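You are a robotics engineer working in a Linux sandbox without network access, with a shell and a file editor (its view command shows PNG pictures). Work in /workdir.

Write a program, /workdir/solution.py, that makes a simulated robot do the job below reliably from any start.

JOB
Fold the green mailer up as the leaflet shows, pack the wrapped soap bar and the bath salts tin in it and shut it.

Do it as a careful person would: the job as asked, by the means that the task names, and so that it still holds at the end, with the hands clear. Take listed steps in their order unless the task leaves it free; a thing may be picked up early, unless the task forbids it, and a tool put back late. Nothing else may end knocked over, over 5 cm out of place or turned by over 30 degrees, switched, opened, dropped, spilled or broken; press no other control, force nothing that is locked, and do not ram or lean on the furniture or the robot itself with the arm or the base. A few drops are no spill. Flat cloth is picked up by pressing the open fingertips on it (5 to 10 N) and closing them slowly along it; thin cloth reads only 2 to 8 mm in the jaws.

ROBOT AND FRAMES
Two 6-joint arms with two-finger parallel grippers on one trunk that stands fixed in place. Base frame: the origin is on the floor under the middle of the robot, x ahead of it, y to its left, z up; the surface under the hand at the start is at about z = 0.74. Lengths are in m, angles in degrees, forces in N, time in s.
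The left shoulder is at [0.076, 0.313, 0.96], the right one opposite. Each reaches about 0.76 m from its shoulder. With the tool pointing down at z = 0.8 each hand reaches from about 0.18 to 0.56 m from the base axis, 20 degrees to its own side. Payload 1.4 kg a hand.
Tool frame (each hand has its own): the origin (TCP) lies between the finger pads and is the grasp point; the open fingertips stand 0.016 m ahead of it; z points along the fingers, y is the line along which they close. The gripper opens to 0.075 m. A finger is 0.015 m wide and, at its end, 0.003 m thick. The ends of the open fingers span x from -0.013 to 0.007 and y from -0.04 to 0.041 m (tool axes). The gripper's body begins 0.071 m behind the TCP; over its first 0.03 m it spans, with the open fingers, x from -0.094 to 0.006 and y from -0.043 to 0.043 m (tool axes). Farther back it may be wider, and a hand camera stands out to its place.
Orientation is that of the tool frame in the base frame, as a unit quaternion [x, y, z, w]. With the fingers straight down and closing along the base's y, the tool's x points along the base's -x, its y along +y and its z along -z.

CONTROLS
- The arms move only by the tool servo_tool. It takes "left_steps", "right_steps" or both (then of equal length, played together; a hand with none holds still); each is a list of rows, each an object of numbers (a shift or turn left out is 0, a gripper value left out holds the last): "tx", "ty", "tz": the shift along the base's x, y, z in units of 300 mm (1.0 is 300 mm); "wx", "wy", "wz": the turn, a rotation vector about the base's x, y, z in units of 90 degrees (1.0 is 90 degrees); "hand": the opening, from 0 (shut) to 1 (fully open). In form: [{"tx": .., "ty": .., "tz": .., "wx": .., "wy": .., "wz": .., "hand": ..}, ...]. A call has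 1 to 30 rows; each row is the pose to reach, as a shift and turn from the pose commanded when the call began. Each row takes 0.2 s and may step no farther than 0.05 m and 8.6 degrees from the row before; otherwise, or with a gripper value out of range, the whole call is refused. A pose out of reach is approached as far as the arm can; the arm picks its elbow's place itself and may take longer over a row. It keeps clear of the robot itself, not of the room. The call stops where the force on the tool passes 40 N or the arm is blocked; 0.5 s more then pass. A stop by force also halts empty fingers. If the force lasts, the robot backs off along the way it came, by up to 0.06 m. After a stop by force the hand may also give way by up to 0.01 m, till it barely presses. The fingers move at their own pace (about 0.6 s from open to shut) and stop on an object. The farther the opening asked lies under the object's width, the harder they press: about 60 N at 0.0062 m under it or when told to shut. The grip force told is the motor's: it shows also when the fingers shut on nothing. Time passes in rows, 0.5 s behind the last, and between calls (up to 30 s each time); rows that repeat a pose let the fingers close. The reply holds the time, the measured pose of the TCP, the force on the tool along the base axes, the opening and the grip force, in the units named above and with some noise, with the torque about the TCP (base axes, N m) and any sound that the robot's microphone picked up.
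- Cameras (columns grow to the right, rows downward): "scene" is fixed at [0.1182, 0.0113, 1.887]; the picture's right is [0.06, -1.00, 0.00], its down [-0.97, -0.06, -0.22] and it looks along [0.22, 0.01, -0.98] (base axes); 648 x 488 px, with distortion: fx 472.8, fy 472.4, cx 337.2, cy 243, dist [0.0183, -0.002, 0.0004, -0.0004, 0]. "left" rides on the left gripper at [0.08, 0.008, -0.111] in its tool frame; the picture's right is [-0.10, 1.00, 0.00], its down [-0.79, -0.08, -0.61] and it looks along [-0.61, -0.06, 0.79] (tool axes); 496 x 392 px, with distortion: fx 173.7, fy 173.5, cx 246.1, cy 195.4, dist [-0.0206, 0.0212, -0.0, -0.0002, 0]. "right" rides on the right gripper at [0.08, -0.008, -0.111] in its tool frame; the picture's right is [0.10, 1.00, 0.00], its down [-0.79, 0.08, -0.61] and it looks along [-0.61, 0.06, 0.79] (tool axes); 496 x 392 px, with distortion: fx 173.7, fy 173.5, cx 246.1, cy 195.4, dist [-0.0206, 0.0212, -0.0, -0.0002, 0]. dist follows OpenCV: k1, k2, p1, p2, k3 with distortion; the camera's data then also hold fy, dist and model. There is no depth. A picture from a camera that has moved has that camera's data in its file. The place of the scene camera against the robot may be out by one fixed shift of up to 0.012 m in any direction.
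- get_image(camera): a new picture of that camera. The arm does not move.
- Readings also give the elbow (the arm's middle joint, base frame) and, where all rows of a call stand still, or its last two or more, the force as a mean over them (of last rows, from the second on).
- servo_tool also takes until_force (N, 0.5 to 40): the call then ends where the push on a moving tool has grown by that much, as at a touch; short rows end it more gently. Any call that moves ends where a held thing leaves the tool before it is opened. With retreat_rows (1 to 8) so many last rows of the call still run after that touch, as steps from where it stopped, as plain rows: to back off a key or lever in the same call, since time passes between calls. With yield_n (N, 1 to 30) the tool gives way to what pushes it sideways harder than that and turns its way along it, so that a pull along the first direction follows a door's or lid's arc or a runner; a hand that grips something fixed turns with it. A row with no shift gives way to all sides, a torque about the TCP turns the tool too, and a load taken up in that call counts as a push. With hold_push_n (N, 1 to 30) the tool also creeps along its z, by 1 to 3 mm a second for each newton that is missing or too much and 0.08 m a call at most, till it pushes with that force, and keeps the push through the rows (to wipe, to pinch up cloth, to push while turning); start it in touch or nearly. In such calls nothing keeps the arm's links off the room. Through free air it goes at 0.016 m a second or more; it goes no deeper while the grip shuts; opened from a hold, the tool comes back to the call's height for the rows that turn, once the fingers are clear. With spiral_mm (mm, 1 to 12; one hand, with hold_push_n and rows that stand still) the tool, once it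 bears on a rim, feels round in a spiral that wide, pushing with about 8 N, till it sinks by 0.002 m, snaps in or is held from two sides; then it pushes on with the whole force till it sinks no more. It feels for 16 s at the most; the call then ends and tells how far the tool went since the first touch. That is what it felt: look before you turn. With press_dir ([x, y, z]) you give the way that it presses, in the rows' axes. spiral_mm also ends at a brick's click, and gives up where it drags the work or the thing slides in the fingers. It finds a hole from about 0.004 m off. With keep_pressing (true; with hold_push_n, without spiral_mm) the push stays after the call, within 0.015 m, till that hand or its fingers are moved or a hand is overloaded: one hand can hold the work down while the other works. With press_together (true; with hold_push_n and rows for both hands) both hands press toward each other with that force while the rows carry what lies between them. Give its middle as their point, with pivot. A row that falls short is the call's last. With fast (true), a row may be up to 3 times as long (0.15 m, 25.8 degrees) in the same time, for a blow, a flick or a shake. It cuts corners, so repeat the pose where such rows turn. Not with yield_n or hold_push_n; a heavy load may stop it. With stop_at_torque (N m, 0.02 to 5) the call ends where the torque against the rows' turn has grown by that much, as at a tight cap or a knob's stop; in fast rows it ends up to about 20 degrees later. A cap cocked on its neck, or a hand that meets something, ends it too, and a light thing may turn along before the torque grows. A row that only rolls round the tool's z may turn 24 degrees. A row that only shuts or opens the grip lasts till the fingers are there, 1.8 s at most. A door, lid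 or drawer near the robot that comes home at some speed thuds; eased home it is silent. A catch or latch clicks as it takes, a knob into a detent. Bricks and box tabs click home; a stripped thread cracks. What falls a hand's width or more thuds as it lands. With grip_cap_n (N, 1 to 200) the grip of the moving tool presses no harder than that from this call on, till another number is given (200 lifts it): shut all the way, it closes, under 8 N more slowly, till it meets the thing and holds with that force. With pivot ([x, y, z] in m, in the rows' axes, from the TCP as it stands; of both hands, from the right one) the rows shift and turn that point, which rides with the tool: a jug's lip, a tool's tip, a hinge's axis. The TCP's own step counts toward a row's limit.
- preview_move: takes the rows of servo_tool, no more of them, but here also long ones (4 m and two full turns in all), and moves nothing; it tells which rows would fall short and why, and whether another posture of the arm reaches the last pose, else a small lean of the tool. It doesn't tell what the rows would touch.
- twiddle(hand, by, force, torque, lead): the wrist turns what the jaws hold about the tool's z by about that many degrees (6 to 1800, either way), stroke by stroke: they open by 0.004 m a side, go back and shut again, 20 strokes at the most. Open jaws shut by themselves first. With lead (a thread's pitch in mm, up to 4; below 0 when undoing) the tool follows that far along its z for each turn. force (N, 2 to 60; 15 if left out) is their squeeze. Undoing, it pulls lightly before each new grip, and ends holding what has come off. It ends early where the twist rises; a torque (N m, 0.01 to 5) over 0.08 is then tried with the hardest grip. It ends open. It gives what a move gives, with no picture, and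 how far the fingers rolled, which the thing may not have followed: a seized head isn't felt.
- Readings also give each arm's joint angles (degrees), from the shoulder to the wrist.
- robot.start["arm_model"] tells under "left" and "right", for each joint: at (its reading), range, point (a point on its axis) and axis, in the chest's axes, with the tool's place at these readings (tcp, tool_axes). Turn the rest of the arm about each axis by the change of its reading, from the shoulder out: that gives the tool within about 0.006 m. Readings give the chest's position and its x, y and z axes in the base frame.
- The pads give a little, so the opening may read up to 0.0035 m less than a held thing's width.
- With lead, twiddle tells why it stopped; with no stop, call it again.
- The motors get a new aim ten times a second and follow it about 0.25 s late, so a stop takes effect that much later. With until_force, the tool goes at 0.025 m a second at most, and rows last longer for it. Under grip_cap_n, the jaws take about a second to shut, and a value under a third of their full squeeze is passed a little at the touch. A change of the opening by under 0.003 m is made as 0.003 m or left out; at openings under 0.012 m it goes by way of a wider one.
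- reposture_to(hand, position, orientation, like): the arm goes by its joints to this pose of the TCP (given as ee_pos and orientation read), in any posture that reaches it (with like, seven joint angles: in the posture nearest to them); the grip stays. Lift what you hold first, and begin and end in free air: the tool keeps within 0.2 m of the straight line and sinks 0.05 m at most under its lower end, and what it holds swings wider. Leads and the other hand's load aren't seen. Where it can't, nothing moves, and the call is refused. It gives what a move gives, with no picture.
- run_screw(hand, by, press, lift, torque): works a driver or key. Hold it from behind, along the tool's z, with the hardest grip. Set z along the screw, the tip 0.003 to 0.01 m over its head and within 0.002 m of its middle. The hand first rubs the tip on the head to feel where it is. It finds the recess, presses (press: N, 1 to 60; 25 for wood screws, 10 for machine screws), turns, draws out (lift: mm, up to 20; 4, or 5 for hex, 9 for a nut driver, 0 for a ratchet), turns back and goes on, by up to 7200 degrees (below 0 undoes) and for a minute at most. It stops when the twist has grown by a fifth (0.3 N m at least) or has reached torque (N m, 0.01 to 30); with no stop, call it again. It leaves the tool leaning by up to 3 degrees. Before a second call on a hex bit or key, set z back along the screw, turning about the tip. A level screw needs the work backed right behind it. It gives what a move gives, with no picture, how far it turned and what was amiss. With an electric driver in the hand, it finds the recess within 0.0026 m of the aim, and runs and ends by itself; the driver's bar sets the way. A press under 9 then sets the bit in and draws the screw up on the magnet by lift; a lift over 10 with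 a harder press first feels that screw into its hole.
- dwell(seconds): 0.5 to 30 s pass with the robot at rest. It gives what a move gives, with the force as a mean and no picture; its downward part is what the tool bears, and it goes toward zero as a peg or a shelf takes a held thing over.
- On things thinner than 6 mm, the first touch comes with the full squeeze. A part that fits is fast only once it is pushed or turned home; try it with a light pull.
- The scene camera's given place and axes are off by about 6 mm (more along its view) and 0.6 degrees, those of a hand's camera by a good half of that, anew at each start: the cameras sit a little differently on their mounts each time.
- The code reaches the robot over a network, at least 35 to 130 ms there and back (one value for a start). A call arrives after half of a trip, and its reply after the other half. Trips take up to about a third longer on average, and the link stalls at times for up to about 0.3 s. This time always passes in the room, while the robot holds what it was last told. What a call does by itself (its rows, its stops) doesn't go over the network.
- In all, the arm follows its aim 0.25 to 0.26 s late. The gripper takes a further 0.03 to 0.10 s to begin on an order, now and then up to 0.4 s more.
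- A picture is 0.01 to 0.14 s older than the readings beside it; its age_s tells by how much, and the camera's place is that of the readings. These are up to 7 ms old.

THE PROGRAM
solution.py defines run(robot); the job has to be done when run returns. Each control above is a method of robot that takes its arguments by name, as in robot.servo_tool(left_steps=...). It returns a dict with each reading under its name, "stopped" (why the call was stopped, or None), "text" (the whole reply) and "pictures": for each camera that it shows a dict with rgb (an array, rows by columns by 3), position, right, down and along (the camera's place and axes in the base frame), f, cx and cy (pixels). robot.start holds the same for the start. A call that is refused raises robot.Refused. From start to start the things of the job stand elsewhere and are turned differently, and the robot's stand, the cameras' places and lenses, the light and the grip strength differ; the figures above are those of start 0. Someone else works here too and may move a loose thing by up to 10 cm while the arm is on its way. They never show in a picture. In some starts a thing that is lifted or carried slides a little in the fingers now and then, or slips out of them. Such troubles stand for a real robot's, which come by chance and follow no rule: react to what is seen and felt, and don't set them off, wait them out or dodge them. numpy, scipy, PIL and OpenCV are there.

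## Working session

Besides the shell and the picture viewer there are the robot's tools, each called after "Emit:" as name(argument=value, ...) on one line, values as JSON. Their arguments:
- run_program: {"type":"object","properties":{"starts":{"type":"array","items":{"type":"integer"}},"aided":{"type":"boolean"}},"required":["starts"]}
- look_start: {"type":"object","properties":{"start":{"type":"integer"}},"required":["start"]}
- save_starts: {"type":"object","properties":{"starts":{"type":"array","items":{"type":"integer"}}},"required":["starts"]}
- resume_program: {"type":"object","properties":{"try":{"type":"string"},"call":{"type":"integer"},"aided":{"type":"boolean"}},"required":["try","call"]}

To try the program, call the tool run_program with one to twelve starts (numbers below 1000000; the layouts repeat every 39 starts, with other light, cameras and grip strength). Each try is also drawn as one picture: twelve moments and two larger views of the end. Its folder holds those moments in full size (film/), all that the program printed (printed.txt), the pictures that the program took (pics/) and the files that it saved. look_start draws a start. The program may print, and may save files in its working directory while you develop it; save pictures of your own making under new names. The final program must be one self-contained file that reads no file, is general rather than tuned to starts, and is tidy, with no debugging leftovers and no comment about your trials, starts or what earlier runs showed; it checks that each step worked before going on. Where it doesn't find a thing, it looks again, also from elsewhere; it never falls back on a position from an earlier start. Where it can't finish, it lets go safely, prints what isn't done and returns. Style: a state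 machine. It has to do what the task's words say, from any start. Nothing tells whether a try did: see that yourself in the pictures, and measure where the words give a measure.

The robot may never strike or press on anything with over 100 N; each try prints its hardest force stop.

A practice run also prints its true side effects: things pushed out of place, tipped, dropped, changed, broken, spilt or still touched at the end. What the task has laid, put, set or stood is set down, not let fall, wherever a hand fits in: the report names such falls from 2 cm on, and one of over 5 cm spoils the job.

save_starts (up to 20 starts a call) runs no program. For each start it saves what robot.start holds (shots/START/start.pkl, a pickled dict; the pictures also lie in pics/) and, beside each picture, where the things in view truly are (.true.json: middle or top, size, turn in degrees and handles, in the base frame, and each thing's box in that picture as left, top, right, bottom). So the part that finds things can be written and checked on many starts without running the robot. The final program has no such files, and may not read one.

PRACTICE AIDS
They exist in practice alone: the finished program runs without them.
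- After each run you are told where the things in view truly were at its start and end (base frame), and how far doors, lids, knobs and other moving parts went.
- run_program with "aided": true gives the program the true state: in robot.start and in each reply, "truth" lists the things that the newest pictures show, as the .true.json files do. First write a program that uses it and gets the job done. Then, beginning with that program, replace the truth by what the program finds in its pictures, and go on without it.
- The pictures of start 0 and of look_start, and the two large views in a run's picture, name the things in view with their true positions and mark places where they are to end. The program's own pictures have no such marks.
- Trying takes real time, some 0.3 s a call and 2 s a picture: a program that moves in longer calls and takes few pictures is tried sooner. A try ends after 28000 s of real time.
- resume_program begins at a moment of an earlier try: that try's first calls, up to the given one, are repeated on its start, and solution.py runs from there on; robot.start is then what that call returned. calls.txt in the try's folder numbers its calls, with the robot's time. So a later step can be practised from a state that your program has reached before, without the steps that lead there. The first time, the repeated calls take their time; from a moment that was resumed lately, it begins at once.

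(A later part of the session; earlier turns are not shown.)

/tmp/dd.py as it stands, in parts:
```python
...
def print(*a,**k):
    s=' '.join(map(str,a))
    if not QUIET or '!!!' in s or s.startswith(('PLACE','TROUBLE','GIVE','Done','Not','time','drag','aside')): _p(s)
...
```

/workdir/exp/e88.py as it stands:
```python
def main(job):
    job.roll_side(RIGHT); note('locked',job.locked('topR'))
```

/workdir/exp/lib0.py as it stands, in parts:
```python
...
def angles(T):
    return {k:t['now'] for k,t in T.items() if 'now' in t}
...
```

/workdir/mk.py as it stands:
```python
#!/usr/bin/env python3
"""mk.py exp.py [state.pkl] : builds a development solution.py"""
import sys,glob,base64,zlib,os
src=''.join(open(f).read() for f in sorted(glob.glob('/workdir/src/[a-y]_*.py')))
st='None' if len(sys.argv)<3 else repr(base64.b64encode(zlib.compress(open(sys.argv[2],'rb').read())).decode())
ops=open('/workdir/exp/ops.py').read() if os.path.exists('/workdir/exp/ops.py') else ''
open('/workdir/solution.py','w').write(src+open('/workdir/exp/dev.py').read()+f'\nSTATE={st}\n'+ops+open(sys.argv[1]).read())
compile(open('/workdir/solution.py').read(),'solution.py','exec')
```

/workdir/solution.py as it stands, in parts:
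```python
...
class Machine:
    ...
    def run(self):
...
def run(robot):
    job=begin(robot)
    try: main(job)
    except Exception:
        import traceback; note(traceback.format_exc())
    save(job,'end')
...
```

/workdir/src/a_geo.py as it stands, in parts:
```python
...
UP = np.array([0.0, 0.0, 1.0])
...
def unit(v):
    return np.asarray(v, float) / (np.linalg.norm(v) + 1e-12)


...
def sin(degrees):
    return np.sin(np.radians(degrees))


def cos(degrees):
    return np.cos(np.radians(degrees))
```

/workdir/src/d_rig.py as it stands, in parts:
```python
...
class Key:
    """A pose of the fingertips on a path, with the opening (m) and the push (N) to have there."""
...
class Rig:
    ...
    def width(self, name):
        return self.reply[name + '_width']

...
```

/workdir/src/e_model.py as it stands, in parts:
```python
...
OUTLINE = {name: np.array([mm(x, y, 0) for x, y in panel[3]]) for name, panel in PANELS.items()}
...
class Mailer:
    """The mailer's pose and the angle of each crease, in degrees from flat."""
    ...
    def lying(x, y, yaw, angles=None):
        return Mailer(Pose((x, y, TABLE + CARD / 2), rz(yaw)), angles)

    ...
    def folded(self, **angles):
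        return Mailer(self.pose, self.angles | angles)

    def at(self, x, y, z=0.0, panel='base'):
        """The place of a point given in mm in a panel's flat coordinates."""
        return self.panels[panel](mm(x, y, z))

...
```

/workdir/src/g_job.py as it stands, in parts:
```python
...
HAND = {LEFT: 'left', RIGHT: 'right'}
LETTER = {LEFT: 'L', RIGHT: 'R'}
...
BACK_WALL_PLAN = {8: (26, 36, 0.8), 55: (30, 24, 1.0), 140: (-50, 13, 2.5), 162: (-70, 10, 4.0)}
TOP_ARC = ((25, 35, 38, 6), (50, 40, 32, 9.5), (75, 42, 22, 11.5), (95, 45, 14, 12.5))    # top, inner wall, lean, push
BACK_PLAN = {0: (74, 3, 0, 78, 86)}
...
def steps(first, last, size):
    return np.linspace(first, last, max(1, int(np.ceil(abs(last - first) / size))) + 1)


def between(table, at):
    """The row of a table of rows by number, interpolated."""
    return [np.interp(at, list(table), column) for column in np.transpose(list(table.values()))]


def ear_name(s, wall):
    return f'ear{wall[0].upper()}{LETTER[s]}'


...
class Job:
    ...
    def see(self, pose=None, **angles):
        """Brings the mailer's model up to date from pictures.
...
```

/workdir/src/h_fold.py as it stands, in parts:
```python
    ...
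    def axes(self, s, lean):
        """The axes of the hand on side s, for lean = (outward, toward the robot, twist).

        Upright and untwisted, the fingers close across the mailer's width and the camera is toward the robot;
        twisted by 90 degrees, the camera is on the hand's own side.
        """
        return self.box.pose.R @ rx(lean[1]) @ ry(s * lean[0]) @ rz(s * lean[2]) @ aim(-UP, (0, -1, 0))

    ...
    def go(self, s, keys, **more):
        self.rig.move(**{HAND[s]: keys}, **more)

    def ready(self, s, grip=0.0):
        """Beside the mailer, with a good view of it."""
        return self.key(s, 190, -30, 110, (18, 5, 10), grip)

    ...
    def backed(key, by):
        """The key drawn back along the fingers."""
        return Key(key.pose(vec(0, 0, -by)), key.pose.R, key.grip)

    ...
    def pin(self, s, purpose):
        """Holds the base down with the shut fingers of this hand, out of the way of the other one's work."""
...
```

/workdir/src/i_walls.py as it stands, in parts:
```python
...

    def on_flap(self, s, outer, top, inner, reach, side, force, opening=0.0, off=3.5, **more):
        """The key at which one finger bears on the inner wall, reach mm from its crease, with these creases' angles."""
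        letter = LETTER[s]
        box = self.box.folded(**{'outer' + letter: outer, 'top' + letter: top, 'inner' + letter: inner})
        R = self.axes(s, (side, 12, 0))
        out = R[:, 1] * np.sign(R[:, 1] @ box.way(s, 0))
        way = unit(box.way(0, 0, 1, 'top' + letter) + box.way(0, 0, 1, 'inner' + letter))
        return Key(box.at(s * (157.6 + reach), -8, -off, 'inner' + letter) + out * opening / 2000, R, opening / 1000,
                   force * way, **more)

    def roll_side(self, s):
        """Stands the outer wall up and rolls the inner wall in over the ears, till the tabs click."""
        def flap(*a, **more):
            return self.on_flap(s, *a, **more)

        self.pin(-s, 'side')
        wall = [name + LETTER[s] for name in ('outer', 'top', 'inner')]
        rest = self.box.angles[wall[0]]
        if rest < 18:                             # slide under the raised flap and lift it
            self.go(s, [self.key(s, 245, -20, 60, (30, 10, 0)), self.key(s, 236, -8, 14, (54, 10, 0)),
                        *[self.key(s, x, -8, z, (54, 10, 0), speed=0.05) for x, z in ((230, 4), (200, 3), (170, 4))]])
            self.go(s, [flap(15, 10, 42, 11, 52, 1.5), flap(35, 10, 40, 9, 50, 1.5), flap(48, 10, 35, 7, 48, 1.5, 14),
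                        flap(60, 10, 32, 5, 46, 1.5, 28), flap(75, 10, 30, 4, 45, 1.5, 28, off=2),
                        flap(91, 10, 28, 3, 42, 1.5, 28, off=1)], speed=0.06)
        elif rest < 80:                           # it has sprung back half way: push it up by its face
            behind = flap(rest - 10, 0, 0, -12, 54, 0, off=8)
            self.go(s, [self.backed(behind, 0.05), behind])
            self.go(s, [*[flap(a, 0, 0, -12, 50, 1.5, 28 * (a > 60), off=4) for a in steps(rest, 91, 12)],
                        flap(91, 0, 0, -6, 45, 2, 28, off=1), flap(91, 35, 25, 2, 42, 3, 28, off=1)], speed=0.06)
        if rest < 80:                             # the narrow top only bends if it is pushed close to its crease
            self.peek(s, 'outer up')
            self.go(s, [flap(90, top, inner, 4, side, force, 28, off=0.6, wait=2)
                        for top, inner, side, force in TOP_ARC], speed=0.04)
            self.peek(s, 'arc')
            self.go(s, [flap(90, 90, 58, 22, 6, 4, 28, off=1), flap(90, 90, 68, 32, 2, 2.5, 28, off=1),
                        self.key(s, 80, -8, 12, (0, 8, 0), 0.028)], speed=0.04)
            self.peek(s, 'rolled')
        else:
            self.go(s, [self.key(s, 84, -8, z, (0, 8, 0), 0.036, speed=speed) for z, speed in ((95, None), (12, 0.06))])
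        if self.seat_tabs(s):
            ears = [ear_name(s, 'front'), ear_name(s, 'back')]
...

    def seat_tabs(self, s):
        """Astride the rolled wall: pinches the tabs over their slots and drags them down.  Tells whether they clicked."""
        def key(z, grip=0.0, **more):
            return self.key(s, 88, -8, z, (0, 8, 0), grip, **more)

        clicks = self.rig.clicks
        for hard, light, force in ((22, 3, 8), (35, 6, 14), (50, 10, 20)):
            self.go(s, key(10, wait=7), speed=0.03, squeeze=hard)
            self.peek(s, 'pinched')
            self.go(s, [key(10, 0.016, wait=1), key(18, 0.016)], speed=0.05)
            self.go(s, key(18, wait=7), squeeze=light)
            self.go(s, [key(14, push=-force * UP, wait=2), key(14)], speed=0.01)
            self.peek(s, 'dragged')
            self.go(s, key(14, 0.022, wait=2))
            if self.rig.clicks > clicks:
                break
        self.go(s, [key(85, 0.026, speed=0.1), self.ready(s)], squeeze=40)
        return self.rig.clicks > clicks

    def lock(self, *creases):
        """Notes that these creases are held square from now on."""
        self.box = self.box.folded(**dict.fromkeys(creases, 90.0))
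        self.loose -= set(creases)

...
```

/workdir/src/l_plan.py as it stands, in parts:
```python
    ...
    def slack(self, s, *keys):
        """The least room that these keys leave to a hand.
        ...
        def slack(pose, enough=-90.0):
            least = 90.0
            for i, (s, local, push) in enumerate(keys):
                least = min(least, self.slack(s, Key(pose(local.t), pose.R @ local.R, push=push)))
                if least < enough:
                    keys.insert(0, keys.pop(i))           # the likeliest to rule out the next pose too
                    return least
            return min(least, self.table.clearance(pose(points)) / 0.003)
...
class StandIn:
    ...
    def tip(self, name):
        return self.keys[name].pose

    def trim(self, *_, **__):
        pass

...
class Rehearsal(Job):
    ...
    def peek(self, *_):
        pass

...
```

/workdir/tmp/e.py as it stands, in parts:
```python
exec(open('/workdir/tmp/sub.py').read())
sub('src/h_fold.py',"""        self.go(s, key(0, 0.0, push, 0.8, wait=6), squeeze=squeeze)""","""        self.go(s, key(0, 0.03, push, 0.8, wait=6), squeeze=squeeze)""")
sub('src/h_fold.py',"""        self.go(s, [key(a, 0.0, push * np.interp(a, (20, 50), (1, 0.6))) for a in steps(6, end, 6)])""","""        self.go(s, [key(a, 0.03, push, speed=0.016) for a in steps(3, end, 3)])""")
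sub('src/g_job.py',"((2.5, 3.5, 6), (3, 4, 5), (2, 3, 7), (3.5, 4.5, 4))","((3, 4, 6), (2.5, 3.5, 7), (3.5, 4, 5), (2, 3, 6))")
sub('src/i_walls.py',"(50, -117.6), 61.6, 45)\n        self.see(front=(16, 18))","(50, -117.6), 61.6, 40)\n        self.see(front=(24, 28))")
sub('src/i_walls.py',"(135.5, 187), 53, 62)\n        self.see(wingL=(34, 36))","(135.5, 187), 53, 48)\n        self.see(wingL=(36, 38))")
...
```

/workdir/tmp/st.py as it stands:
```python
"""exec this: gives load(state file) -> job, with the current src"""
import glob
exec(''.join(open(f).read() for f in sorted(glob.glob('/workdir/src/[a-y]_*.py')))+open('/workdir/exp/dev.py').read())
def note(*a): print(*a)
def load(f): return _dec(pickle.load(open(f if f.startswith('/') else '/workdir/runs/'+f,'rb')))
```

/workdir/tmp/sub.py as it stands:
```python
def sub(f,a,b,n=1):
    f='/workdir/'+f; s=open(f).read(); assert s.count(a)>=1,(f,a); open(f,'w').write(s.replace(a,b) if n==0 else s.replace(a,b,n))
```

```bash
cd /workdir && python3 - <<'E'
p='/workdir/src/i_walls.py'; s=open(p).read()
a=s.index("    def on_flap(self"); b=s.index("    def lock(self")
new='''    def on_flap(self, s, outer, top, inner, reach, side, force, opening=0.0, off=3.5, **more):
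        """The key at which a finger bears on a side flap, reach mm beyond its last crease, with these creases' angles.

        It is the inner finger, or the outer one if the opening is given below zero.
        """
        letter = LETTER[s]
        box = self.box.folded(**{'outer' + letter: outer, 'top' + letter: top, 'inner' + letter: inner})
        R = self.axes(s, (side, 12, 0))
        out = R[:, 1] * np.sign(R[:, 1] @ box.way(s, 0))
        way = unit(box.way(0, 0, 1, 'top' + letter) + box.way(0, 0, 1, 'inner' + letter))
        return Key(box.at(s * (157.6 + reach), -8, -off, 'inner' + letter) + out * opening / 2000, R,
                   abs(opening) / 1000, force * way, **more)

    def roll_side(self, s):
        """Stands the outer wall up and rolls the inner wall in over the ears, till the tabs click."""
        self.pin(-s, 'side')
        wall = [name + LETTER[s] for name in ('outer', 'top', 'inner')]
        outer, top, inner = (self.box.angles[name] for name in wall)
        if top + inner < 70:
            astride = self.raise_flap(s, outer)
        elif outer < 80:
            astride = self.raise_half_rolled(s, outer)
        else:
            self.go(s, self.key(s, 82, -8, 90, (0, 8, 0), 0.036))
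            astride = True
        if astride:
            self.go(s, self.key(s, 80, -8, 12, (0, 8, 0), 0.028), speed=0.05)
            self.peek(s, 'rolled')
        clicked = astride and self.seat_tabs(s)
        here = self.rig.keys[HAND[s]]
        self.go(s, [self.backed(Key(here.pose.t, here.pose.R, 0.028), 0.075), self.ready(s)], speed=0.1, squeeze=40)
        if clicked:
            ears = [ear_name(s, 'front'), ear_name(s, 'back')]
            self.lock(*wall, *ears, *(() if self.loose & {ear_name(-s, 'front')} else ('front', 'back')))
            self.see()
        else:
            self.see(**dict.fromkeys(wall, (55, 55)))

    def raise_flap(self, s, rest):
        """Gets behind a side flap, stands it up and bends its narrow top over.  Tells whether the hand kept hold."""
        rise = [self.on_flap(s, outer, 10, *between(FLAP_PLAN, outer)) for outer in FLAP_PLAN if outer > rest - 8]
        if rest < 12:
            self.go(s, [self.key(s, 245, -20, 60, (30, 10, 0)), self.key(s, 236, -8, 14, (54, 10, 0)),
                        *[self.key(s, x, -8, z, (54, 10, 0), speed=0.05) for x, z in ((230, 4), (200, 3), (170, 4))]])
        else:
            behind = self.on_flap(s, rest - 8, 0, 0, 5, 54, 0, off=6)
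            self.go(s, [self.backed(behind, 0.07), behind])
        self.go(s, rise, speed=0.06)
        self.rig.trim(HAND[s], UP[None], most=0.006)
        self.peek(s, 'outer up')
        self.go(s, [self.on_flap(s, 90, top, inner, 4, side, force, 28, 0.6, wait=2)
                    for top, inner, side, force in TOP_ARC], speed=0.04)
        self.peek(s, 'arc')
        if self.missed(s) > 0.025:
            return False
        self.go(s, [self.on_flap(s, 90, 90, 58, 22, 6, 4, 28, 1), self.on_flap(s, 90, 90, 68, 32, 2, 2.5, 28, 1)], speed=0.04)
        return True

    def raise_half_rolled(self, s, rest):
        """Pushes a wall that has sprung back upright with the outer finger, the other one over the inner wall."""
        def key(angle, force, reach=-19, lean=32, off=1):
            return self.on_flap(s, angle, 0, 0, reach, min(70, 90 - angle + lean), force, -36, off)

        behind = key(rest - 6, 0, off=5)
        self.go(s, [self.backed(behind, 0.06), behind])
        self.go(s, [key(a, 1.5) for a in steps(rest, 91, 10)], speed=0.06)
        self.peek(s, 'outer up')
        self.go(s, [key(90, 1.5, -24, 12), key(90, 0, -36, 3, 2)], speed=0.04)
        return self.missed(s) < 0.025

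    def seat_tabs(self, s):
        """Astride the rolled wall: pinches the tabs over their slots and drags them down.  Tells whether they clicked."""
        def key(z, grip=0.0, **more):
            return self.key(s, 88, -8, z, (0, 8, 0), grip, **more)

        clicks = self.rig.clicks
        for hard, light, force in ((22, 3, 8), (35, 8, 15), (50, 14, 24)):
            self.go(s, key(10, wait=7), speed=0.03, squeeze=hard)
            self.peek(s, 'pinched')
            if not self.gripping(s, 0.004, 0.02):
                break
            self.go(s, [key(10, 0.016, wait=1), key(22, 0.016)], speed=0.05)
            self.go(s, key(22, wait=7), squeeze=light)
            self.go(s, [key(18, push=-force * UP, wait=2), key(18)], speed=0.01)
            self.peek(s, 'dragged')
            self.go(s, key(18, 0.022, wait=2))
            if self.rig.clicks > clicks:
                break
        return self.rig.clicks > clicks

'''
s=s[:a]+new+s[b:]
open(p,'w').write(s)
exec(open('/workdir/tmp/sub.py').read())
sub('src/g_job.py',"TOP_ARC =","FLAP_PLAN = {15: (42, 11, 52, 1.5, 0, 3.5), 35: (40, 9, 50, 1.5, 0, 3.5), 48: (35, 7, 48, 1.5, 14, 3.5),\n             60: (32, 5, 46, 1.5, 28, 3.5), 75: (30, 4, 45, 1.5, 28, 2), 91: (28, 4, 42, 1.5, 28, 1)}\nTOP_ARC =")
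sub('src/g_job.py',"    def ready(self, s, grip=0.0):",'''    def missed(self, s):
        """How far the hand is from its last key."""
        return np.linalg.norm(self.rig.tip(HAND[s]).t - self.rig.keys[HAND[s]].pose.t)

    def gripping(self, s, least, most):
        return least < self.rig.width(HAND[s]) < most

    def ready(self, s, grip=0.0):''')
sub('src/l_plan.py',"    def seat_tabs(self, s):","    def gripping(self, *_):\n        return True\n\n    def seat_tabs(self, s):")
sub('src/i_walls.py',"self.on_flap(s, outer, 10, *between(FLAP_PLAN, outer)) for outer in FLAP_PLAN if","self.on_flap(s, outer, 10, *row) for outer, row in FLAP_PLAN.items() if")
E
./mk.py exp/e88.py runs/109_start12/state_448.pkl
```

```text
Traceback (most recent call last):
  File "<stdin>", line 98, in <module>
  File "<string>", line 2, in sub
AssertionError: ('/workdir/src/g_job.py', '    def ready(self, s, grip=0.0):')
```

Emit:
resume_program(try="109_start12", call=448, aided=true)

```text
start 12: the program ran to its end; ended at 839 s after 4 calls; force stops 0; side effects: pillow box is still touched; pillow box right side is still touched; pillow box right inner is still touched; picture: runs/117_start12/film.png
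truly, at the start (base frame, m): green mailer middle [0.404, -0.074, 0.741], turned -128.0 degrees; wrapped soap bar middle [0.568, 0.067, 0.751], turned 30.0 degrees; green mailer inside top [0.407, -0.077, 0.742], turned -128.0 degrees; bath salts tin middle [0.5, -0.297, 0.751], turned -143.0 degrees; green mailer right inner wall middle [0.288, -0.223, 0.741], turned to -0.0 degrees (shut 90.0, open 0.0); green mailer right lid wing middle [0.476, -0.264, 0.741], turned to -0.0 degrees (shut 90.0, open 0.0); green mailer right wall top middle [0.308, -0.197, 0.741], turned to -0.0 degrees (shut 90.0, open 0.0); green mailer right back ear middle [0.402, -0.216, 0.741], turned to 0.0 degrees (shut 90.0, open 0.0); leaflet middle [0.69, -0.486, 0.873], turned -102.0 degrees; green mailer right outer wall middle [0.329, -0.17, 0.741], turned to -0.0 degrees (shut 90.0, open 0.0)
truly, at the end (base frame, m): green mailer middle [0.375, 0.006, 0.741], turned -86.0 degrees; wrapped soap bar middle [0.495, 0.473, 0.749], turned 6.0 degrees; green mailer inside top [0.379, 0.007, 0.742], turned -86.0 degrees; bath salts tin middle [0.384, -0.467, 0.749], turned -123.0 degrees; green mailer right inner wall middle [0.379, -0.064, 0.784], turned to 98.6 degrees (shut 90.0, open 0.0); green mailer right wall top middle [0.38, -0.086, 0.805], turned to 41.2 degrees (shut 90.0, open 0.0); green mailer right outer wall middle [0.38, -0.086, 0.772], turned to 87.2 degrees (shut 90.0, open 0.0); green mailer right front ear middle [0.35, -0.084, 0.77], turned to 90.0 degrees (shut 90.0, open 0.0); green mailer left front ear middle [0.338, 0.095, 0.77], turned to 83.6 degrees (shut 90.0, open 0.0); green mailer right back ear middle [0.412, -0.08, 0.771], turned to 89.3 degrees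 (shut 90.0, open 0.0); green mailer front wall middle [0.319, 0.003, 0.772], turned to 91.3 degrees (shut 90.0, open 0.0); green mailer left back ear middle [0.401, 0.097, 0.771], turned to 88.1 degrees (shut 90.0, open 0.0); green mailer left outer wall middle [0.367, 0.128, 0.741], turned to 0.0 degrees (shut 90.0, open 0.0); green mailer back wall middle [0.431, 0.01, 0.772], turned to 89.0 degrees (shut 90.0, open 0.0); green mailer left wall top middle [0.365, 0.161, 0.741], turned to -0.0 degrees (shut 90.0, open 0.0); green mailer right lid wing middle [0.471, -0.094, 0.848], turned to 0.2 degrees (shut 90.0, open 0.0)
truly, parts that move: green mailer right inner wall turns from 90 (shut) to 0 (open) degrees: -0 at the start, -0 to 98.6 on the way, 98.6 at the end; green mailer right lid wing turns from 90 (shut) to 0 (open) degrees: -0 at the start, -0 to 0.2 on the way, 0.2 at the end; green mailer right wall top turns from 90 (shut) to 0 (open) degrees: -0 at the start, -0 to 41.2 on the way, 41.2 at the end; green mailer right back ear turns from 90 (shut) to 0 (open) degrees: 0 at the start, 0 to 90 on the way, 89.3 at the end; green mailer right outer wall turns from 90 (shut) to 0 (open) degrees: -0 at the start, -0 to 90.4 on the way, 87.2 at the end; green mailer left front ear turns from 90 (shut) to 0 (open) degrees: 83.6 at the start, 83.6 to 83.6 on the way, 83.6 at the end; green mailer front wall turns from 90 (shut) to 0 (open) degrees: 91.3 at the start, 91.3 to 91.3 on the way, 91.3 at the end; green mailer left back ear turns from 90 (shut) to 0 (open) degrees: 88.1 at the start, 88.1 to 88.1 on the way, 88.1 at the end
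```

```bash
cd /workdir && DROP="wingL|lid|earFL|earBL" ./rl runs/117_start12
```

```text
[451] . outer up 0.375,0.006,-86.0 front=91 back=89 outerR=90 topR=33 innerR=75 earFR=90 earBR=90 | [75.3 -10.4 59.2] err [-0.5 0.2 2.3] F [-1.5, -3.2, -1.2] w 0.0362
 ~~~~^^^^^
 ^^^^^^^^^^^
AttributeError: 'Job' object has no attribute 'missed'
```

```bash
cd /workdir && python3 - <<'E'
exec(open('/workdir/tmp/sub.py').read())
import subprocess
f=subprocess.run("grep -l 'def ready' src/*.py",shell=True,capture_output=True,text=True).stdout.strip(); print(f)
sub(f,"    def ready(self, s, grip=0.0):",'''    def missed(self, s):
        """How far the hand is from its last key."""
        return np.linalg.norm(self.rig.tip(HAND[s]).t - self.rig.keys[HAND[s]].pose.t)

    def gripping(self, s, least, most):
        return least < self.rig.width(HAND[s]) < most

    def ready(self, s, grip=0.0):''')
sub('src/l_plan.py',"    def seat_tabs(self, s):","    def gripping(self, *_):\n        return True\n\n    def seat_tabs(self, s):")
sub('src/i_walls.py',"self.on_flap(s, outer, 10, *between(FLAP_PLAN, outer)) for outer in FLAP_PLAN if","self.on_flap(s, outer, 10, *row) for outer, row in FLAP_PLAN.items() if")
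E
./mk.py exp/e88.py runs/109_start12/state_448.pkl && grep -c "def missed" solution.py; cat exp/e86.py | head -50
```

```text
src/h_fold.py
1
def probe(self,s,panel,edge,lever,names,cap,F,tilt=6,roll=0,angles=(6,12,18),opening=0.066,tilts=None,down=0.8):
    box=self.box; name=HAND[s]; holding=self.rig.keys[HAND[-s]]
    out=box.way(0,-1) if panel=='front' else box.way(s,0)
    start=box.at(s*edge[0],edge[1],0,panel)*(1,1,0)+(TABLE+0.002)*UP
    def axes(t): return self.axes(s,(roll,t,90) if panel=='front' else (t,roll,0))
    sg=np.sign(axes(0)[:,1]@out)
    def key(a,push=0.0,gap=0.0,down=0.0,up=0.0,speed=0.04,wait=0,grip=opening,t=tilt):
        place=start+((gap-lever+lever*cos(a))*out+(lever*sin(a)+up)*UP)/1000
        return Key(place-axes(t)@vec(0,sg*opening/2,0),axes(t),grip,-push*out-down*UP,wait,speed)
    def braced(*keys,**m):
        self.rig.move(**{name:list(keys),HAND[-s]:[Key(holding.pose.t,holding.pose.R,push=holding.push-0.7*out*(k.push@out)) for k in keys]},**m)
    def rec():
        w=self.rig.width(name); f=(self.rig.tip(name)(vec(0,sg*w/2,0))-start)*1000
        return f' | {f@out:.0f} {f[2]+2:.1f} w{w*1000:.0f} g{self.rig.reply[name+"_gripper_force"]}'
    def th():
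        self.rig.look(name); T=self.rig.robot.fresh
        if names[0] not in T: self.rig.look('scene'); T=self.rig.robot.fresh
        return f' th {[T[n]["now"] for n in names if n in T]}'
    txt=''; a=0
    try:
        self.go(s,[key(0,gap=9,up=40,speed=None),key(0,gap=9,up=10,speed=0.1),key(0,gap=8),key(0,gap=8,down=3)])
        braced(key(0,0.3*F,down=3),key(0,0.7*F,down=3),key(0,F,down=3,wait=2),key(0,F,down=down,wait=1)); txt+=rec()
        self.go(s,key(0,F,down=down,grip=0.0,wait=6),squeeze=cap); txt+=rec()
        for i,a in enumerate(angles):
            self.go(s,key(a,F,grip=0.0,t=tilts[i] if tilts else tilt)); txt+=rec()+th()
            if self.rig.width(name)<0.01: break
    except Trouble as t: txt+=str(t)[:90]
    try:
        braced(key(a,speed=0.1,wait=2,grip=0.075),key(a,gap=9,up=8,speed=0.1),key(0,gap=12,up=40,speed=0.1))
    except Trouble as t: txt+=str(t)[:90]
    note('>',panel,'cap',cap,'F',F,'tilt',tilt,roll,txt)
    self.rig.look('scene'); self.box=Mailer(self.shift@true_pose(self),self.box.angles)
def main(job):
    job.pin(RIGHT,'on lid')
    for cap,F,tilt in ((2,3,6),(3,4,6),(4,4,6),(6,4,6),(3,3,12),(4,4,12),(2,2,10)):
        probe(job,LEFT,'wingL',(135.5,187),53,('wingL',),cap,F,tilt)
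```

Emit:
resume_program(try="109_start12", call=448, aided=true)

```text
start 12: the program ran to its end; ended at 882 s after 34 calls; force stops 0; side effects: pillow box is still touched; picture: runs/118_start12/film.png
truly, at the start (base frame, m): green mailer middle [0.404, -0.074, 0.741], turned -128.0 degrees; wrapped soap bar middle [0.568, 0.067, 0.751], turned 30.0 degrees; green mailer inside top [0.407, -0.077, 0.742], turned -128.0 degrees; bath salts tin middle [0.5, -0.297, 0.751], turned -143.0 degrees; green mailer right inner wall middle [0.288, -0.223, 0.741], turned to -0.0 degrees (shut 90.0, open 0.0); green mailer right lid wing middle [0.476, -0.264, 0.741], turned to -0.0 degrees (shut 90.0, open 0.0); green mailer right wall top middle [0.308, -0.197, 0.741], turned to -0.0 degrees (shut 90.0, open 0.0); green mailer right back ear middle [0.402, -0.216, 0.741], turned to 0.0 degrees (shut 90.0, open 0.0); leaflet middle [0.69, -0.486, 0.873], turned -102.0 degrees; green mailer right outer wall middle [0.329, -0.17, 0.741], turned to -0.0 degrees (shut 90.0, open 0.0)
truly, at the end (base frame, m): green mailer middle [0.375, 0.006, 0.741], turned -86.0 degrees; wrapped soap bar middle [0.495, 0.473, 0.749], turned 6.0 degrees; green mailer inside top [0.379, 0.006, 0.742], turned -86.0 degrees; green mailer left front ear middle [0.338, 0.095, 0.77], turned to 83.6 degrees (shut 90.0, open 0.0); green mailer front wall middle [0.319, 0.003, 0.772], turned to 91.3 degrees (shut 90.0, open 0.0); green mailer left back ear middle [0.401, 0.097, 0.771], turned to 88.1 degrees (shut 90.0, open 0.0); green mailer left outer wall middle [0.367, 0.128, 0.741], turned to 0.0 degrees (shut 90.0, open 0.0); green mailer back wall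 middle [0.432, 0.01, 0.772], turned to 87.5 degrees (shut 90.0, open 0.0); green mailer right wall top middle [0.383, -0.123, 0.792], turned to 32.6 degrees (shut 90.0, open 0.0); green mailer left wall top middle [0.365, 0.161, 0.741], turned to -0.0 degrees (shut 90.0, open 0.0); green mailer right inner wall middle [0.381, -0.095, 0.805], turned to 75.1 degrees (shut 90.0, open 0.0); green mailer right outer wall middle [0.382, -0.104, 0.765], turned to 51.6 degrees (shut 90.0, open 0.0); green mailer left inner wall middle [0.363, 0.194, 0.741], turned to 0.0 degrees (shut 90.0, open 0.0); green mailer right front ear middle [0.35, -0.084, 0.77], turned to 89.4 degrees (shut 90.0, open 0.0); green mailer right lid wing middle [0.474, -0.094, 0.847], turned to 0.1 degrees (shut 90.0, open 0.0); green mailer right back ear middle [0.413, -0.082, 0.771], turned to 86.2 degrees (shut 90.0, open 0.0)
truly, parts that move: green mailer right inner wall turns from 90 (shut) to 0 (open) degrees: -0 at the start, -0 to 126.1 on the way, 75.1 at the end; green mailer right lid wing turns from 90 (shut) to 0 (open) degrees: -0 at the start, -0 to 0.2 on the way, 0.1 at the end; green mailer right wall top turns from 90 (shut) to 0 (open) degrees: -0 at the start, -0 to 56.2 on the way, 32.6 at the end; green mailer right back ear turns from 90 (shut) to 0 (open) degrees: 0 at the start, 0 to 90 on the way, 86.2 at the end; green mailer right outer wall turns from 90 (shut) to 0 (open) degrees: -0 at the start, -0 to 90.4 on the way, 51.6 at the end; green mailer left front ear turns from 90 (shut) to 0 (open) degrees: 83.6 at the start, 83.6 to 83.6 on the way, 83.6 at the end; green mailer front wall turns from 90 (shut) to 0 (open) degrees: 91.3 at the start, 91.3 to 91.3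 on the way, 91.3 at the end; green mailer left back ear turns from 90 (shut) to 0 (open) degrees: 88.1 at the start, 88.1 to 88.1 on the way, 88.1 at the end
```

```bash
cd /workdir && DROP="wingL|lid|earFL|earBL" ./rl runs/118_start12; grep -h "^>" runs/106_start*/log.txt | cut -c1-260
```

```text
[451] . outer up 0.375,0.006,-86.0 front=91 back=89 outerR=90 topR=33 innerR=75 earFR=90 earBR=90 | [75.3 -11. 58.2] err [-1.1 0.2 1.3] F [-1.1, -2.9, -1.5] w 0.0362
[454] . rolled 0.375,0.006,-86.0 front=91 back=89 outerR=89 topR=47 innerR=112 earFR=90 earBR=90 | [78.3 -6.7 12.5] err [1.2 1.8 0.5] F [-4.0, -3.1, 1.0] w 0.0271
[456] . pinched 0.375,0.006,-86.0 front=91 back=88 outerR=90 topR=54 innerR=126 earFR=90 earBR=90 | [88.1 -7.1 8.9] err [0.9 -0.1 -1.1] F [2.5, 2.7, -0.4] w 0.0058
[460] . dragged 0.375,0.006,-86.0 front=91 back=88 outerR=90 topR=55 innerR=124 earFR=90 earBR=90 | [88.2 -8.5 18.9] err [-0.5 -0.2 0.9] F [-1.7, -1.4, 4.5] w 0.006
[463] . pinched 0.375,0.006,-86.0 front=91 back=88 outerR=90 topR=54 innerR=126 earFR=90 earBR=90 | [87.8 -6.4 14.1] err [1.6 0.3 4.1] F [2.3, 1.0, 7.2] w 0.0054
[467] . dragged 0.375,0.006,-86.0 front=91 back=88 outerR=90 topR=56 innerR=124 earFR=90 earBR=90 | [88.2 -8.4 8.8] err [-0.4 -0.2 -9.2] F [0.6, 0.4, -0.3] w 0.0061
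[470] . pinched 0.375,0.006,-86.0 front=91 back=88 outerR=90 topR=53 innerR=126 earFR=90 earBR=90 | [87.9 -8.2 16.5] err [-0.2 0.1 6.5] F [-2.0, 0.1, 7.4] w 0.0053
[474] . dragged 0.375,0.006,-86.0 front=91 back=88 outerR=90 topR=56 innerR=124 earFR=90 earBR=90 | [88.8 -7.9 16.9] err [0.2 -0.8 -1.1] F [0.4, -1.1, 3.7] w 0.0058
[482] SEE 0.93 [0.368 0.006] -87.2 off [0. 0.1 0.] err [1.2 2.1 -0.6] front=89(-2) back=90(+3) outerR*=54(+2) topR*=4(-29) innerR*=104(+29) earFR=90(+1) earBR=87(+1)
locked False
> wingL cap 2 F 3 tilt 6 0  | -0 -0.4 w66 g1.1 | -4 -1.8 w54 g1.4 | -1 4.4 w54 g1.5 th [6.4] | -2 10.5 w54 g1.3 th [13.0] | -3 15.0 w54 g1.6 th [17.8]
> wingL cap 3 F 4 tilt 6 0  | -1 -2.1 w66 g2.3 | -4 -1.6 w49 g2.2 | -2 5.7 w49 g2.3 th [9.6] | -3 10.4 w49 g2.1 th [14.8] | -5 17.2 w49 g2.1 th [22.4]
> wingL cap 4 F 4 tilt 6 0  | -1 1.3 w65 g1.0 | -5 -0.9 w38 g2.7 | -4 8.4 w36 g2.6 th [16.2] | -5 13.0 w36 g2.6 th [21.6] | -44 31.2 w19 g0.4 th [78.5]
> wingL cap 6 F 4 tilt 6 0  | -20 0.7 w66 g0.6 | -37 1.9 w29 g0.8 | -47 10.2 w12 g0.5 th [73.8] | -52 13.6 w1 g7.1 th [80.6]
> wingL cap 3 F 3 tilt 12 0  | -11 -1.5 w66 g0.1 | -30 2.7 w29 g0.2 | -40 12.8 w11 g0.1 th [64.1] | -48 17.8 w1 g30.5 th [74.8]
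> wingL cap 4 F 4 tilt 12 0  | -20 -1.3 w66 g0.0 | -36 4.0 w33 g0.2 | -47 17.5 w12 g0.3 th [73.2] | -50 18.8 w2 g6.7 th [74.9]
> wingL cap 2 F 2 tilt 10 0  | -10 -1.3 w65 g0.1 | -25 1.6 w31 g0.1 | -36 12.8 w13 g0.7 th [61.6] | -48 16.8 w2 g6.0 th [76.3]
```

```bash
cd /workdir; ls old; grep -n "def tip_up" -A32 old/src_085/h_fold.py | cut -c1-170; ls *.md notes* 2>/dev/null; grep -n "def give" -B1 -A14 src/c_arm.py; grep -n "def order_for" -A10 src/c_arm.py
```

```text
dev_086.py
src_085
src_115
42:    def tip_up(self, s, panel, edge, normal, lean, stages, force):
43-        """Bends an edge up off the table by friction: the overhanging fingers push against it and rise quickly.
44-
45-        stages are the creases' angles on the way.
46-        """
47-        box, R = self.box, self.axes(s, lean)
48-        out = box.way(*unit((s * normal[0], normal[1], 0)))
49-
50-        def key(point, gap, push=0.0, down=0.0, speed=0.03, wait=0):
51-            return Key(point + out * gap / 1000, R, 0.0, -push * out - down * UP, wait, speed)
52-
53-        now = box.at(s * edge[0], edge[1], 0, panel)
54-        below = (now[2] - TABLE - 0.002) * UP
55-        foot, path = now - below, [box.folded(**stage).at(s * edge[0], edge[1], 0, panel) - below for stage in stages]
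56-        gap = 2 + 1000 * below[2] * 0.3
57-        self.go(s, [key(foot + 0.06 * UP, gap + 9, speed=None), key(foot + 0.012 * UP, gap + 9, speed=0.1),
58-                    key(foot, gap + 8), key(foot, gap + 8, 0, 3)])
59-        self.go(s, [key(foot, 2, force, 3), key(foot, 2, force, 0.5, wait=1)])
60-        self.go(s, [*[key(point, 2, force, speed=0.07) for point in path], key(path[-1], 2, force, wait=1),
61-                    key(path[-1], 6, speed=0.1), key(path[-1], 30, speed=0.1)])
62-
63-    def on_face(self, s, panel, plan, angle, rest, gap=0.0, speed=0.06):
64-        """The key at which the shut fingers hold a panel at this angle by its outer face.
65-
66-        plan gives, for some angles, the hand's lean and the point of the panel that the fingertips bear on.
67-        """
68-        bent = self.box.folded(**{panel: angle})
69-        *lean, x, y = between(plan, angle)
70-        _, crease, axis, outline = PANELS[panel]
71-        lever = abs(np.cross((*axis, 0), mm(s * x, y, 0) - mm(*crease, 0))[2])
72-        sprung = np.clip(angle - rest, 0, YIELD + (1 - SET) * (angle - YIELD)) if angle > 0 else 0
73-        force = CREASE * CREASE_LENGTH[panel] * np.radians(sprung) / lever
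74-        R = self.axes(s, lean)
108-
109:    def give(self, q, force):
110-        """The joint orders beyond the arm's place that make the fingertips push with this force."""
111-        pose, points, axes = self.chain(q)
112-        return np.cross(axes, pose(TIP.t) - points) @ force / STIFFNESS
113-
114-
102:    def order_for(self, q, lag):
103-        """The order that leaves the joints at q, when each comes there in the sense of lag."""
104-        load = self.weight(q)
105-        friction = vec(0.30, 0.27, 0.0, 0.48, 0.58, 0.58) + vec(0, 0.58, 0.63, 0.25, 0.9, 0) * np.abs(load)
106-        droop = vec(0, 0.06, 0.04, 0.3, 1.1, 0) * load
107-        return q + np.radians(friction * lag - droop)
108-
109-    def give(self, q, force):
110-        """The joint orders beyond the arm's place that make the fingertips push with this force."""
111-        pose, points, axes = self.chain(q)
112-        return np.cross(axes, pose(TIP.t) - points) @ force / STIFFNESS
```

```bash
cd /workdir && grep -n "def " exp/e8[0-5].py | cut -c1-140 | head -30; for f in exp/e8[2-5].py; do echo "== $f"; grep -v "^def main" $f | head -22 | cut -c1-190; done | head -90
```

```text
exp/e80.py:1:def main(job):
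exp/e81.py:1:def probe(self,tag,seq,s=LEFT,panel='front',edge=(55,-117.6),opening=66,down=4,counter=0.8,hold=0.8,names=('front',)):
exp/e81.py:5:    def acr(R): return R[:,1]*np.sign(R[:,1]@out)*(opening/2000 if opening else -0.0025)
exp/e81.py:6:    def key(st, gap=0, push=1, down=0.0, speed=0.04, wait=0,up=0):
exp/e81.py:9:    def loc():
exp/e81.py:12:    def th():
exp/e81.py:16:    def pin(F): return Key(pk.pose.t,pk.pose.R,push=pk.push+counter*F*out)
exp/e81.py:31:def main(job):
exp/e82.py:1:def probe(self,tag,seq,s=LEFT,panel='front',edge=(55,-117.6),opening=66,down=4,counter=0.8,hold=0.8,names=('front',),top=15):
exp/e82.py:5:    def acr(R): return R[:,1]*np.sign(R[:,1]@out)*(opening/2000 if opening else -0.0025)
exp/e82.py:6:    def key(st, gap=0, push=1, down=0.0, speed=0.04, wait=0,up=0):
exp/e82.py:9:    def loc():
exp/e82.py:12:    def th():
exp/e82.py:16:    def pin(F): return Key(pk.pose.t,pk.pose.R,push=pk.push+counter*F*out)
exp/e82.py:33:def main(job):
exp/e83.py:1:def probe(self,tag,lean,angles,s=LEFT,panel='front',edge=(55,-117.6),F=5,names=('front',),lever=61.6):
exp/e83.py:4:    def acr(R): d=-R.T@out; return R@mm(np.clip(d[0]*20,-7,6),np.clip(d[1]*8,-2.5,2.5),0)
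exp/e83.py:5:    def key(a, gap=0, push=1, down=0.0, speed=0.04, wait=0,up=0):
exp/e83.py:8:    def loc():
exp/e83.py:11:    def th():
exp/e83.py:16:    def pin(F): return Key(pk.pose.t,pk.pose.R,push=pk.push+0.7*F*out)
exp/e83.py:31:def main(job):
exp/e84.py:1:def probe(self,tag,lean,angles,s=LEFT,panel='front',edge=(55,-117.6),F=5,names=('front',),lever=61.6):
exp/e84.py:4:    def acr(R): d=-R.T@out; return R@mm(np.clip(d[0]*20,-7,6),np.clip(d[1]*8,-2.5,2.5),0)
exp/e84.py:5:    def key(a, gap=0, push=1, down=0.0, speed=0.04, wait=0,up=0):
exp/e84.py:8:    def loc():
exp/e84.py:11:    def th():
exp/e84.py:16:    def pin(F): return Key(pk.pose.t,pk.pose.R,push=pk.push+0.7*F*out)
exp/e84.py:31:def main(job):
exp/e85.py:1:def probe(self,tag,s,panel,edge,lever,names,roll=(-8,22),F=6,F2=4,tilt=7,rise=5.5,end=13,tw=(3,8)):
== exp/e82.py
def probe(self,tag,seq,s=LEFT,panel='front',edge=(55,-117.6),opening=66,down=4,counter=0.8,hold=0.8,names=('front',),top=15):
    """seq: (rise mm, along, tilt, F, dwell)"""
    box = self.box; out = box.way(0,-1) if panel=='front' else box.way(s,0); name=HAND[s]; other=HAND[-s]
    start=box.at(s*edge[0],edge[1],0,panel)*(1,1,0)+(TABLE+0.004)*UP
    def acr(R): return R[:,1]*np.sign(R[:,1]@out)*(opening/2000 if opening else -0.0025)
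    def key(st, gap=0, push=1, down=0.0, speed=0.04, wait=0,up=0):
        h,o,t,F=st[:4]; R=self.axes(s,(o,t,90) if panel=='front' else (t,o,0))
        return Key(start+(h/1000+up)*UP + out * (gap-h*h/124) / 1000-acr(R), R, opening/1000, -push*F * out - down * UP, wait, speed)
    def loc():
        p=self.rig.tip(name); f=(p.t+acr(p.R)-start)*1000
        return np.array([f@out,f[2]+4,np.degrees(np.arcsin(-p.R[:,2]@out))])
    def th():
        self.rig.look(name); T=self.rig.robot.fresh
        return sum(T[n]['now'] for n in names if n in T) if names[0] in T else np.nan
    k=seq[0]; pk=self.rig.keys[other]
    def pin(F): return Key(pk.pose.t,pk.pose.R,push=pk.push+counter*F*out)
    try:
        self.go(s,[key(k,9,0,up=0.03,speed=None),key(k,9,0,up=0.01,speed=0.1),key(k,8,0),key(k,8,0,down)]); a=loc()
        self.rig.move(**{name:[key(k,0,0.3,down),key(k,0,0.7,down),key(k,0,1,down,wait=2)],other:[pin(f*k[3]) for f in (0,.4,1)]}); b=loc()
        self.go(s,key(k,0,1,hold,wait=1)); c=last=loc(); txt=''
        for st in seq[1:]:
            if len(st)>4: self.rig.wait(st[4])
== exp/e83.py
def probe(self,tag,lean,angles,s=LEFT,panel='front',edge=(55,-117.6),F=5,names=('front',),lever=61.6):
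    box = self.box; out = box.way(0,-1) if panel=='front' else box.way(s,0); name=HAND[s]; other=HAND[-s]
    start=box.at(s*edge[0],edge[1],0,panel)*(1,1,0)+(TABLE+0.003)*UP
    def acr(R): d=-R.T@out; return R@mm(np.clip(d[0]*20,-7,6),np.clip(d[1]*8,-2.5,2.5),0)
    def key(a, gap=0, push=1, down=0.0, speed=0.04, wait=0,up=0):
        R=self.axes(s,lean(a))
        return Key(start+(lever*sin(a)/1000+up)*UP + out * (gap-lever*(1-cos(a))) / 1000-acr(R), R, 0.0, -push*F * out - down * UP, wait, speed)
    def loc():
        p=self.rig.tip(name); f=(p.t+acr(p.R)-start)*1000
        return np.array([f@out,f[2]+3])
    def th():
        self.rig.look(name); T=self.rig.robot.fresh
        if names[0] not in T: self.rig.look(other); T=self.rig.robot.fresh
        return [T[n]['now'] for n in names if n in T]
    pk=self.rig.keys[other]; a=0; txt=''
    def pin(F): return Key(pk.pose.t,pk.pose.R,push=pk.push+0.7*F*out)
    try:
        self.go(s,[key(0,9,0,up=0.04,speed=None),key(0,9,0,up=0.01,speed=0.1),key(0,8,0),key(0,8,0,3)])
        self.rig.move(**{name:[key(0,0,0.3,3),key(0,0,0.7,3),key(0,0,1,3,wait=2),key(0,0,1,0.8,wait=1)],other:[pin(f*F) for f in (0,.4,1,1)]}); c=last=loc(); txt=str(np.round(c,1))
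        for a in angles:
            self.go(s,key(a)); l=loc()
            d=l-c; txt+=f' | {a}: {d[0]:.0f} {d[1]:.0f}'
== exp/e84.py
def probe(self,tag,lean,angles,s=LEFT,panel='front',edge=(55,-117.6),F=5,names=('front',),lever=61.6):
    box = self.box; out = box.way(0,-1) if panel=='front' else box.way(s,0); name=HAND[s]; other=HAND[-s]
    start=box.at(s*edge[0],edge[1],0,panel)*(1,1,0)+(TABLE+0.003)*UP
    def acr(R): d=-R.T@out; return R@mm(np.clip(d[0]*20,-7,6),np.clip(d[1]*8,-2.5,2.5),0)
    def key(a, gap=0, push=1, down=0.0, speed=0.04, wait=0,up=0):
        R=self.axes(s,lean(a))
        return Key(start+(lever*sin(a)/1000+up)*UP + out * (gap-lever*(1-cos(a))) / 1000-acr(R), R, 0.0, -push*F * out - down * UP, wait, speed)
    def loc():
        p=self.rig.tip(name); f=(p.t+acr(p.R)-start)*1000
        return np.array([f@out,f[2]+3,f@np.cross(UP,out)])
    def th():
        self.rig.look(name); T=self.rig.robot.fresh
        if names[0] not in T: self.rig.look(other); T=self.rig.robot.fresh
        return [T[n]['now'] for n in names if n in T]
    pk=self.rig.keys[other]; a=0; txt=''
    def pin(F): return Key(pk.pose.t,pk.pose.R,push=pk.push+0.7*F*out)
    try:
        self.go(s,[key(0,9,0,up=0.04,speed=None),key(0,9,0,up=0.01,speed=0.1),key(0,8,0),key(0,8,0,3)])
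        self.rig.move(**{name:[key(0,0,0.3,3),key(0,0,0.7,3),key(0,0,1,3,wait=2),key(0,0,1,0.8,wait=1)],other:[pin(f*F) for f in (0,.4,1,1)]}); c=last=loc(); txt=str(np.round(c,1))
        for a in angles:
            self.go(s,key(a)); l=loc()
            d=l-c; txt+=f' | {d[0]:.0f} {d[1]:.0f} {d[2]:.1f}'
== exp/e85.py
def probe(self,tag,s,panel,edge,lever,names,roll=(-8,22),F=6,F2=4,tilt=7,rise=5.5,end=13,tw=(3,8)):
    box = self.box; out = box.way(0,-1) if panel=='front' else box.way(s,0); name=HAND[s]; other=HAND[-s]; opening=0.066
    start=box.at(s*edge[0],edge[1],0,panel)*(1,1,0)+(TABLE+0.002)*UP
    def axes(along,t): return self.axes(s,(along,tilt,90+t) if panel=='front' else (tilt,along,t))
    y=np.sign(axes(0,0)[:,1]@out)*opening*500; corners=[mm(-7,y,0),mm(6,y,0)]
    B,A=sorted(corners,key=lambda c:(axes(roll[1],0)@c)[2])
    sg=np.sign((axes(0,5)@(A-B))@out)
    def key(h,along,t, F=0, gap=0, down=0.0, speed=0.04, wait=0,up=0):
        R=axes(along,sg*t)
        return Key(start+(h/1000+up)*UP + out * (gap-lever+np.sqrt(lever**2-h*h)) / 1000-R@A, R, opening, -F * out - down * UP, wait, speed)
    def loc():
        p=self.rig.tip(name); f=(p(A)-start)*1000
        return np.array([f@out,f[2]+2,f@np.cross(UP,out)])
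    def th():
        self.rig.look(name); T=self.rig.robot.fresh
        if names[0] not in T: self.rig.look(other); T=self.rig.robot.fresh
        return [T[n]['now'] for n in names if n in T]
    pk=self.rig.keys[other]; txt=''; h=0
    def pin(F): return Key(pk.pose.t,pk.pose.R,push=pk.push+0.7*F*out)
    def rec(c):
```

```bash
cd /workdir && cat > tmp/q1.py <<'E'
exec(open('/workdir/tmp/st.py').read())
job=load('109_start12/state_417.pkl')
for px,py,yaw in ((0.38,0,-86),(0.332,0.025,-86),(0.43,0,-86),(0.38,0.08,-86)):
  job.box=Mailer.lying(px,py,yaw); print(px,py,yaw)
  for s in (-1,1):
    for x,tw in ((40,90),(0,90),(40,-90)):
        print('  front',s,x,tw,[round(job.slack(s,job.key(s,x,-56-33*cos(a),33*sin(a),(0,-a,tw)))) for a in (0,15,30,40)],end='')
    print()
  print('  wing',[[round(job.slack(-1,job.key(-1,82+28*cos(a),y,28*sin(a),(-a,0,0)))) for a in (0,15,30,45)] for y in (187,165)])
  print('  flap',[[round(job.slack(s,job.key(s,156+31*cos(a),-33,31*sin(a),(-a,0,0)))) for a in (0,15,30,40)] for s in (-1,1)])
print(np.degrees(job.rig.arms['left'].range).round())
for n in ('wingL','innerL','front','earFL'): print(n,(OUTLINE[n][:,:2]*1000).round(1).tolist())
E
python3 tmp/q1.py
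```

```text
0.38 0 -86
  front -1 40 90 [37, 31, 16, 1]  front -1 0 90 [32, 27, 10, -11]  front -1 40 -90 [-16, -10, -2, 4]
  front 1 40 90 [38, 31, 14, -3]  front 1 0 90 [34, 27, 9, -15]  front 1 40 -90 [-6, -1, 6, 7]
  wing [[-90, -90, -90, -90], [-90, -90, -90, -90]]
  flap [[43, 39, 31, 19], [40, 37, 33, 24]]
0.332 0.025 -86
  front -1 40 90 [21, 38, 28, 15]  front -1 0 90 [24, 34, 23, 10]  front -1 40 -90 [-20, -12, -3, 3]
  front 1 40 90 [20, 33, 20, 5]  front 1 0 90 [17, 29, 15, -2]  front 1 40 -90 [-16, -9, -1, 4]
  wing [[13, -90, -90, -90], [19, 10, -90, -90]]
  flap [[10, 13, 15, 16], [36, 34, 32, 24]]
0.43 0 -86
  front -1 40 90 [33, 26, 4, -90]  front -1 0 90 [28, 20, -90, -90]  front -1 40 -90 [-11, -5, 2, -1]
  front 1 40 90 [34, 26, 1, -90]  front 1 0 90 [30, 21, -90, -90]  front 1 40 -90 [-1, 4, 9, -7]
  wing [[-90, -90, -90, -90], [-90, -90, -90, -90]]
  flap [[37, 33, 25, 13], [34, 31, 27, 18]]
0.38 0.08 -86
  front -1 40 90 [44, 39, 23, 9]  front -1 0 90 [41, 35, 20, 5]  front -1 40 -90 [-4, 2, 8, 13]
  front 1 40 90 [29, 21, -5, -90]  front 1 0 90 [23, 14, -90, -90]  front 1 40 -90 [-15, -9, -3, -4]
  wing [[-90, -90, -90, -90], [8, -90, -90, -90]]
  flap [[45, 43, 40, 33], [36, 31, 21, 7]]
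[[-148.  173.]
 [ -88.  118.]
 [   2.  175.]
 [ -88.   88.]
 [   2.  178.]
 [-118.  118.]]
wingL [[-82.6, 223.5], [-135.5, 204.0], [-135.5, 167.0], [-124.0, 150.0], [-110.0, 134.0], [-95.0, 124.0], [-82.6, 122.0]]
innerL [[-157.6, 53.6], [-217.0, 50.5], [-217.0, -50.5], [-157.6, -53.6]]
front [[-88.4, -56.0], [-88.4, -117.6], [-10.5, -117.6], [-7.4, -110.2], [0.0, -107.1], [7.4, -110.2], [10.5, -117.6], [88.4, -117.6], [88.4, -56.0]]
earFL [[-88.4, -58.5], [-137.0, -58.5], [-139.5, -61.0], [-139.5, -101.0], [-115.0, -114.5], [-88.4, -116.5]]
```

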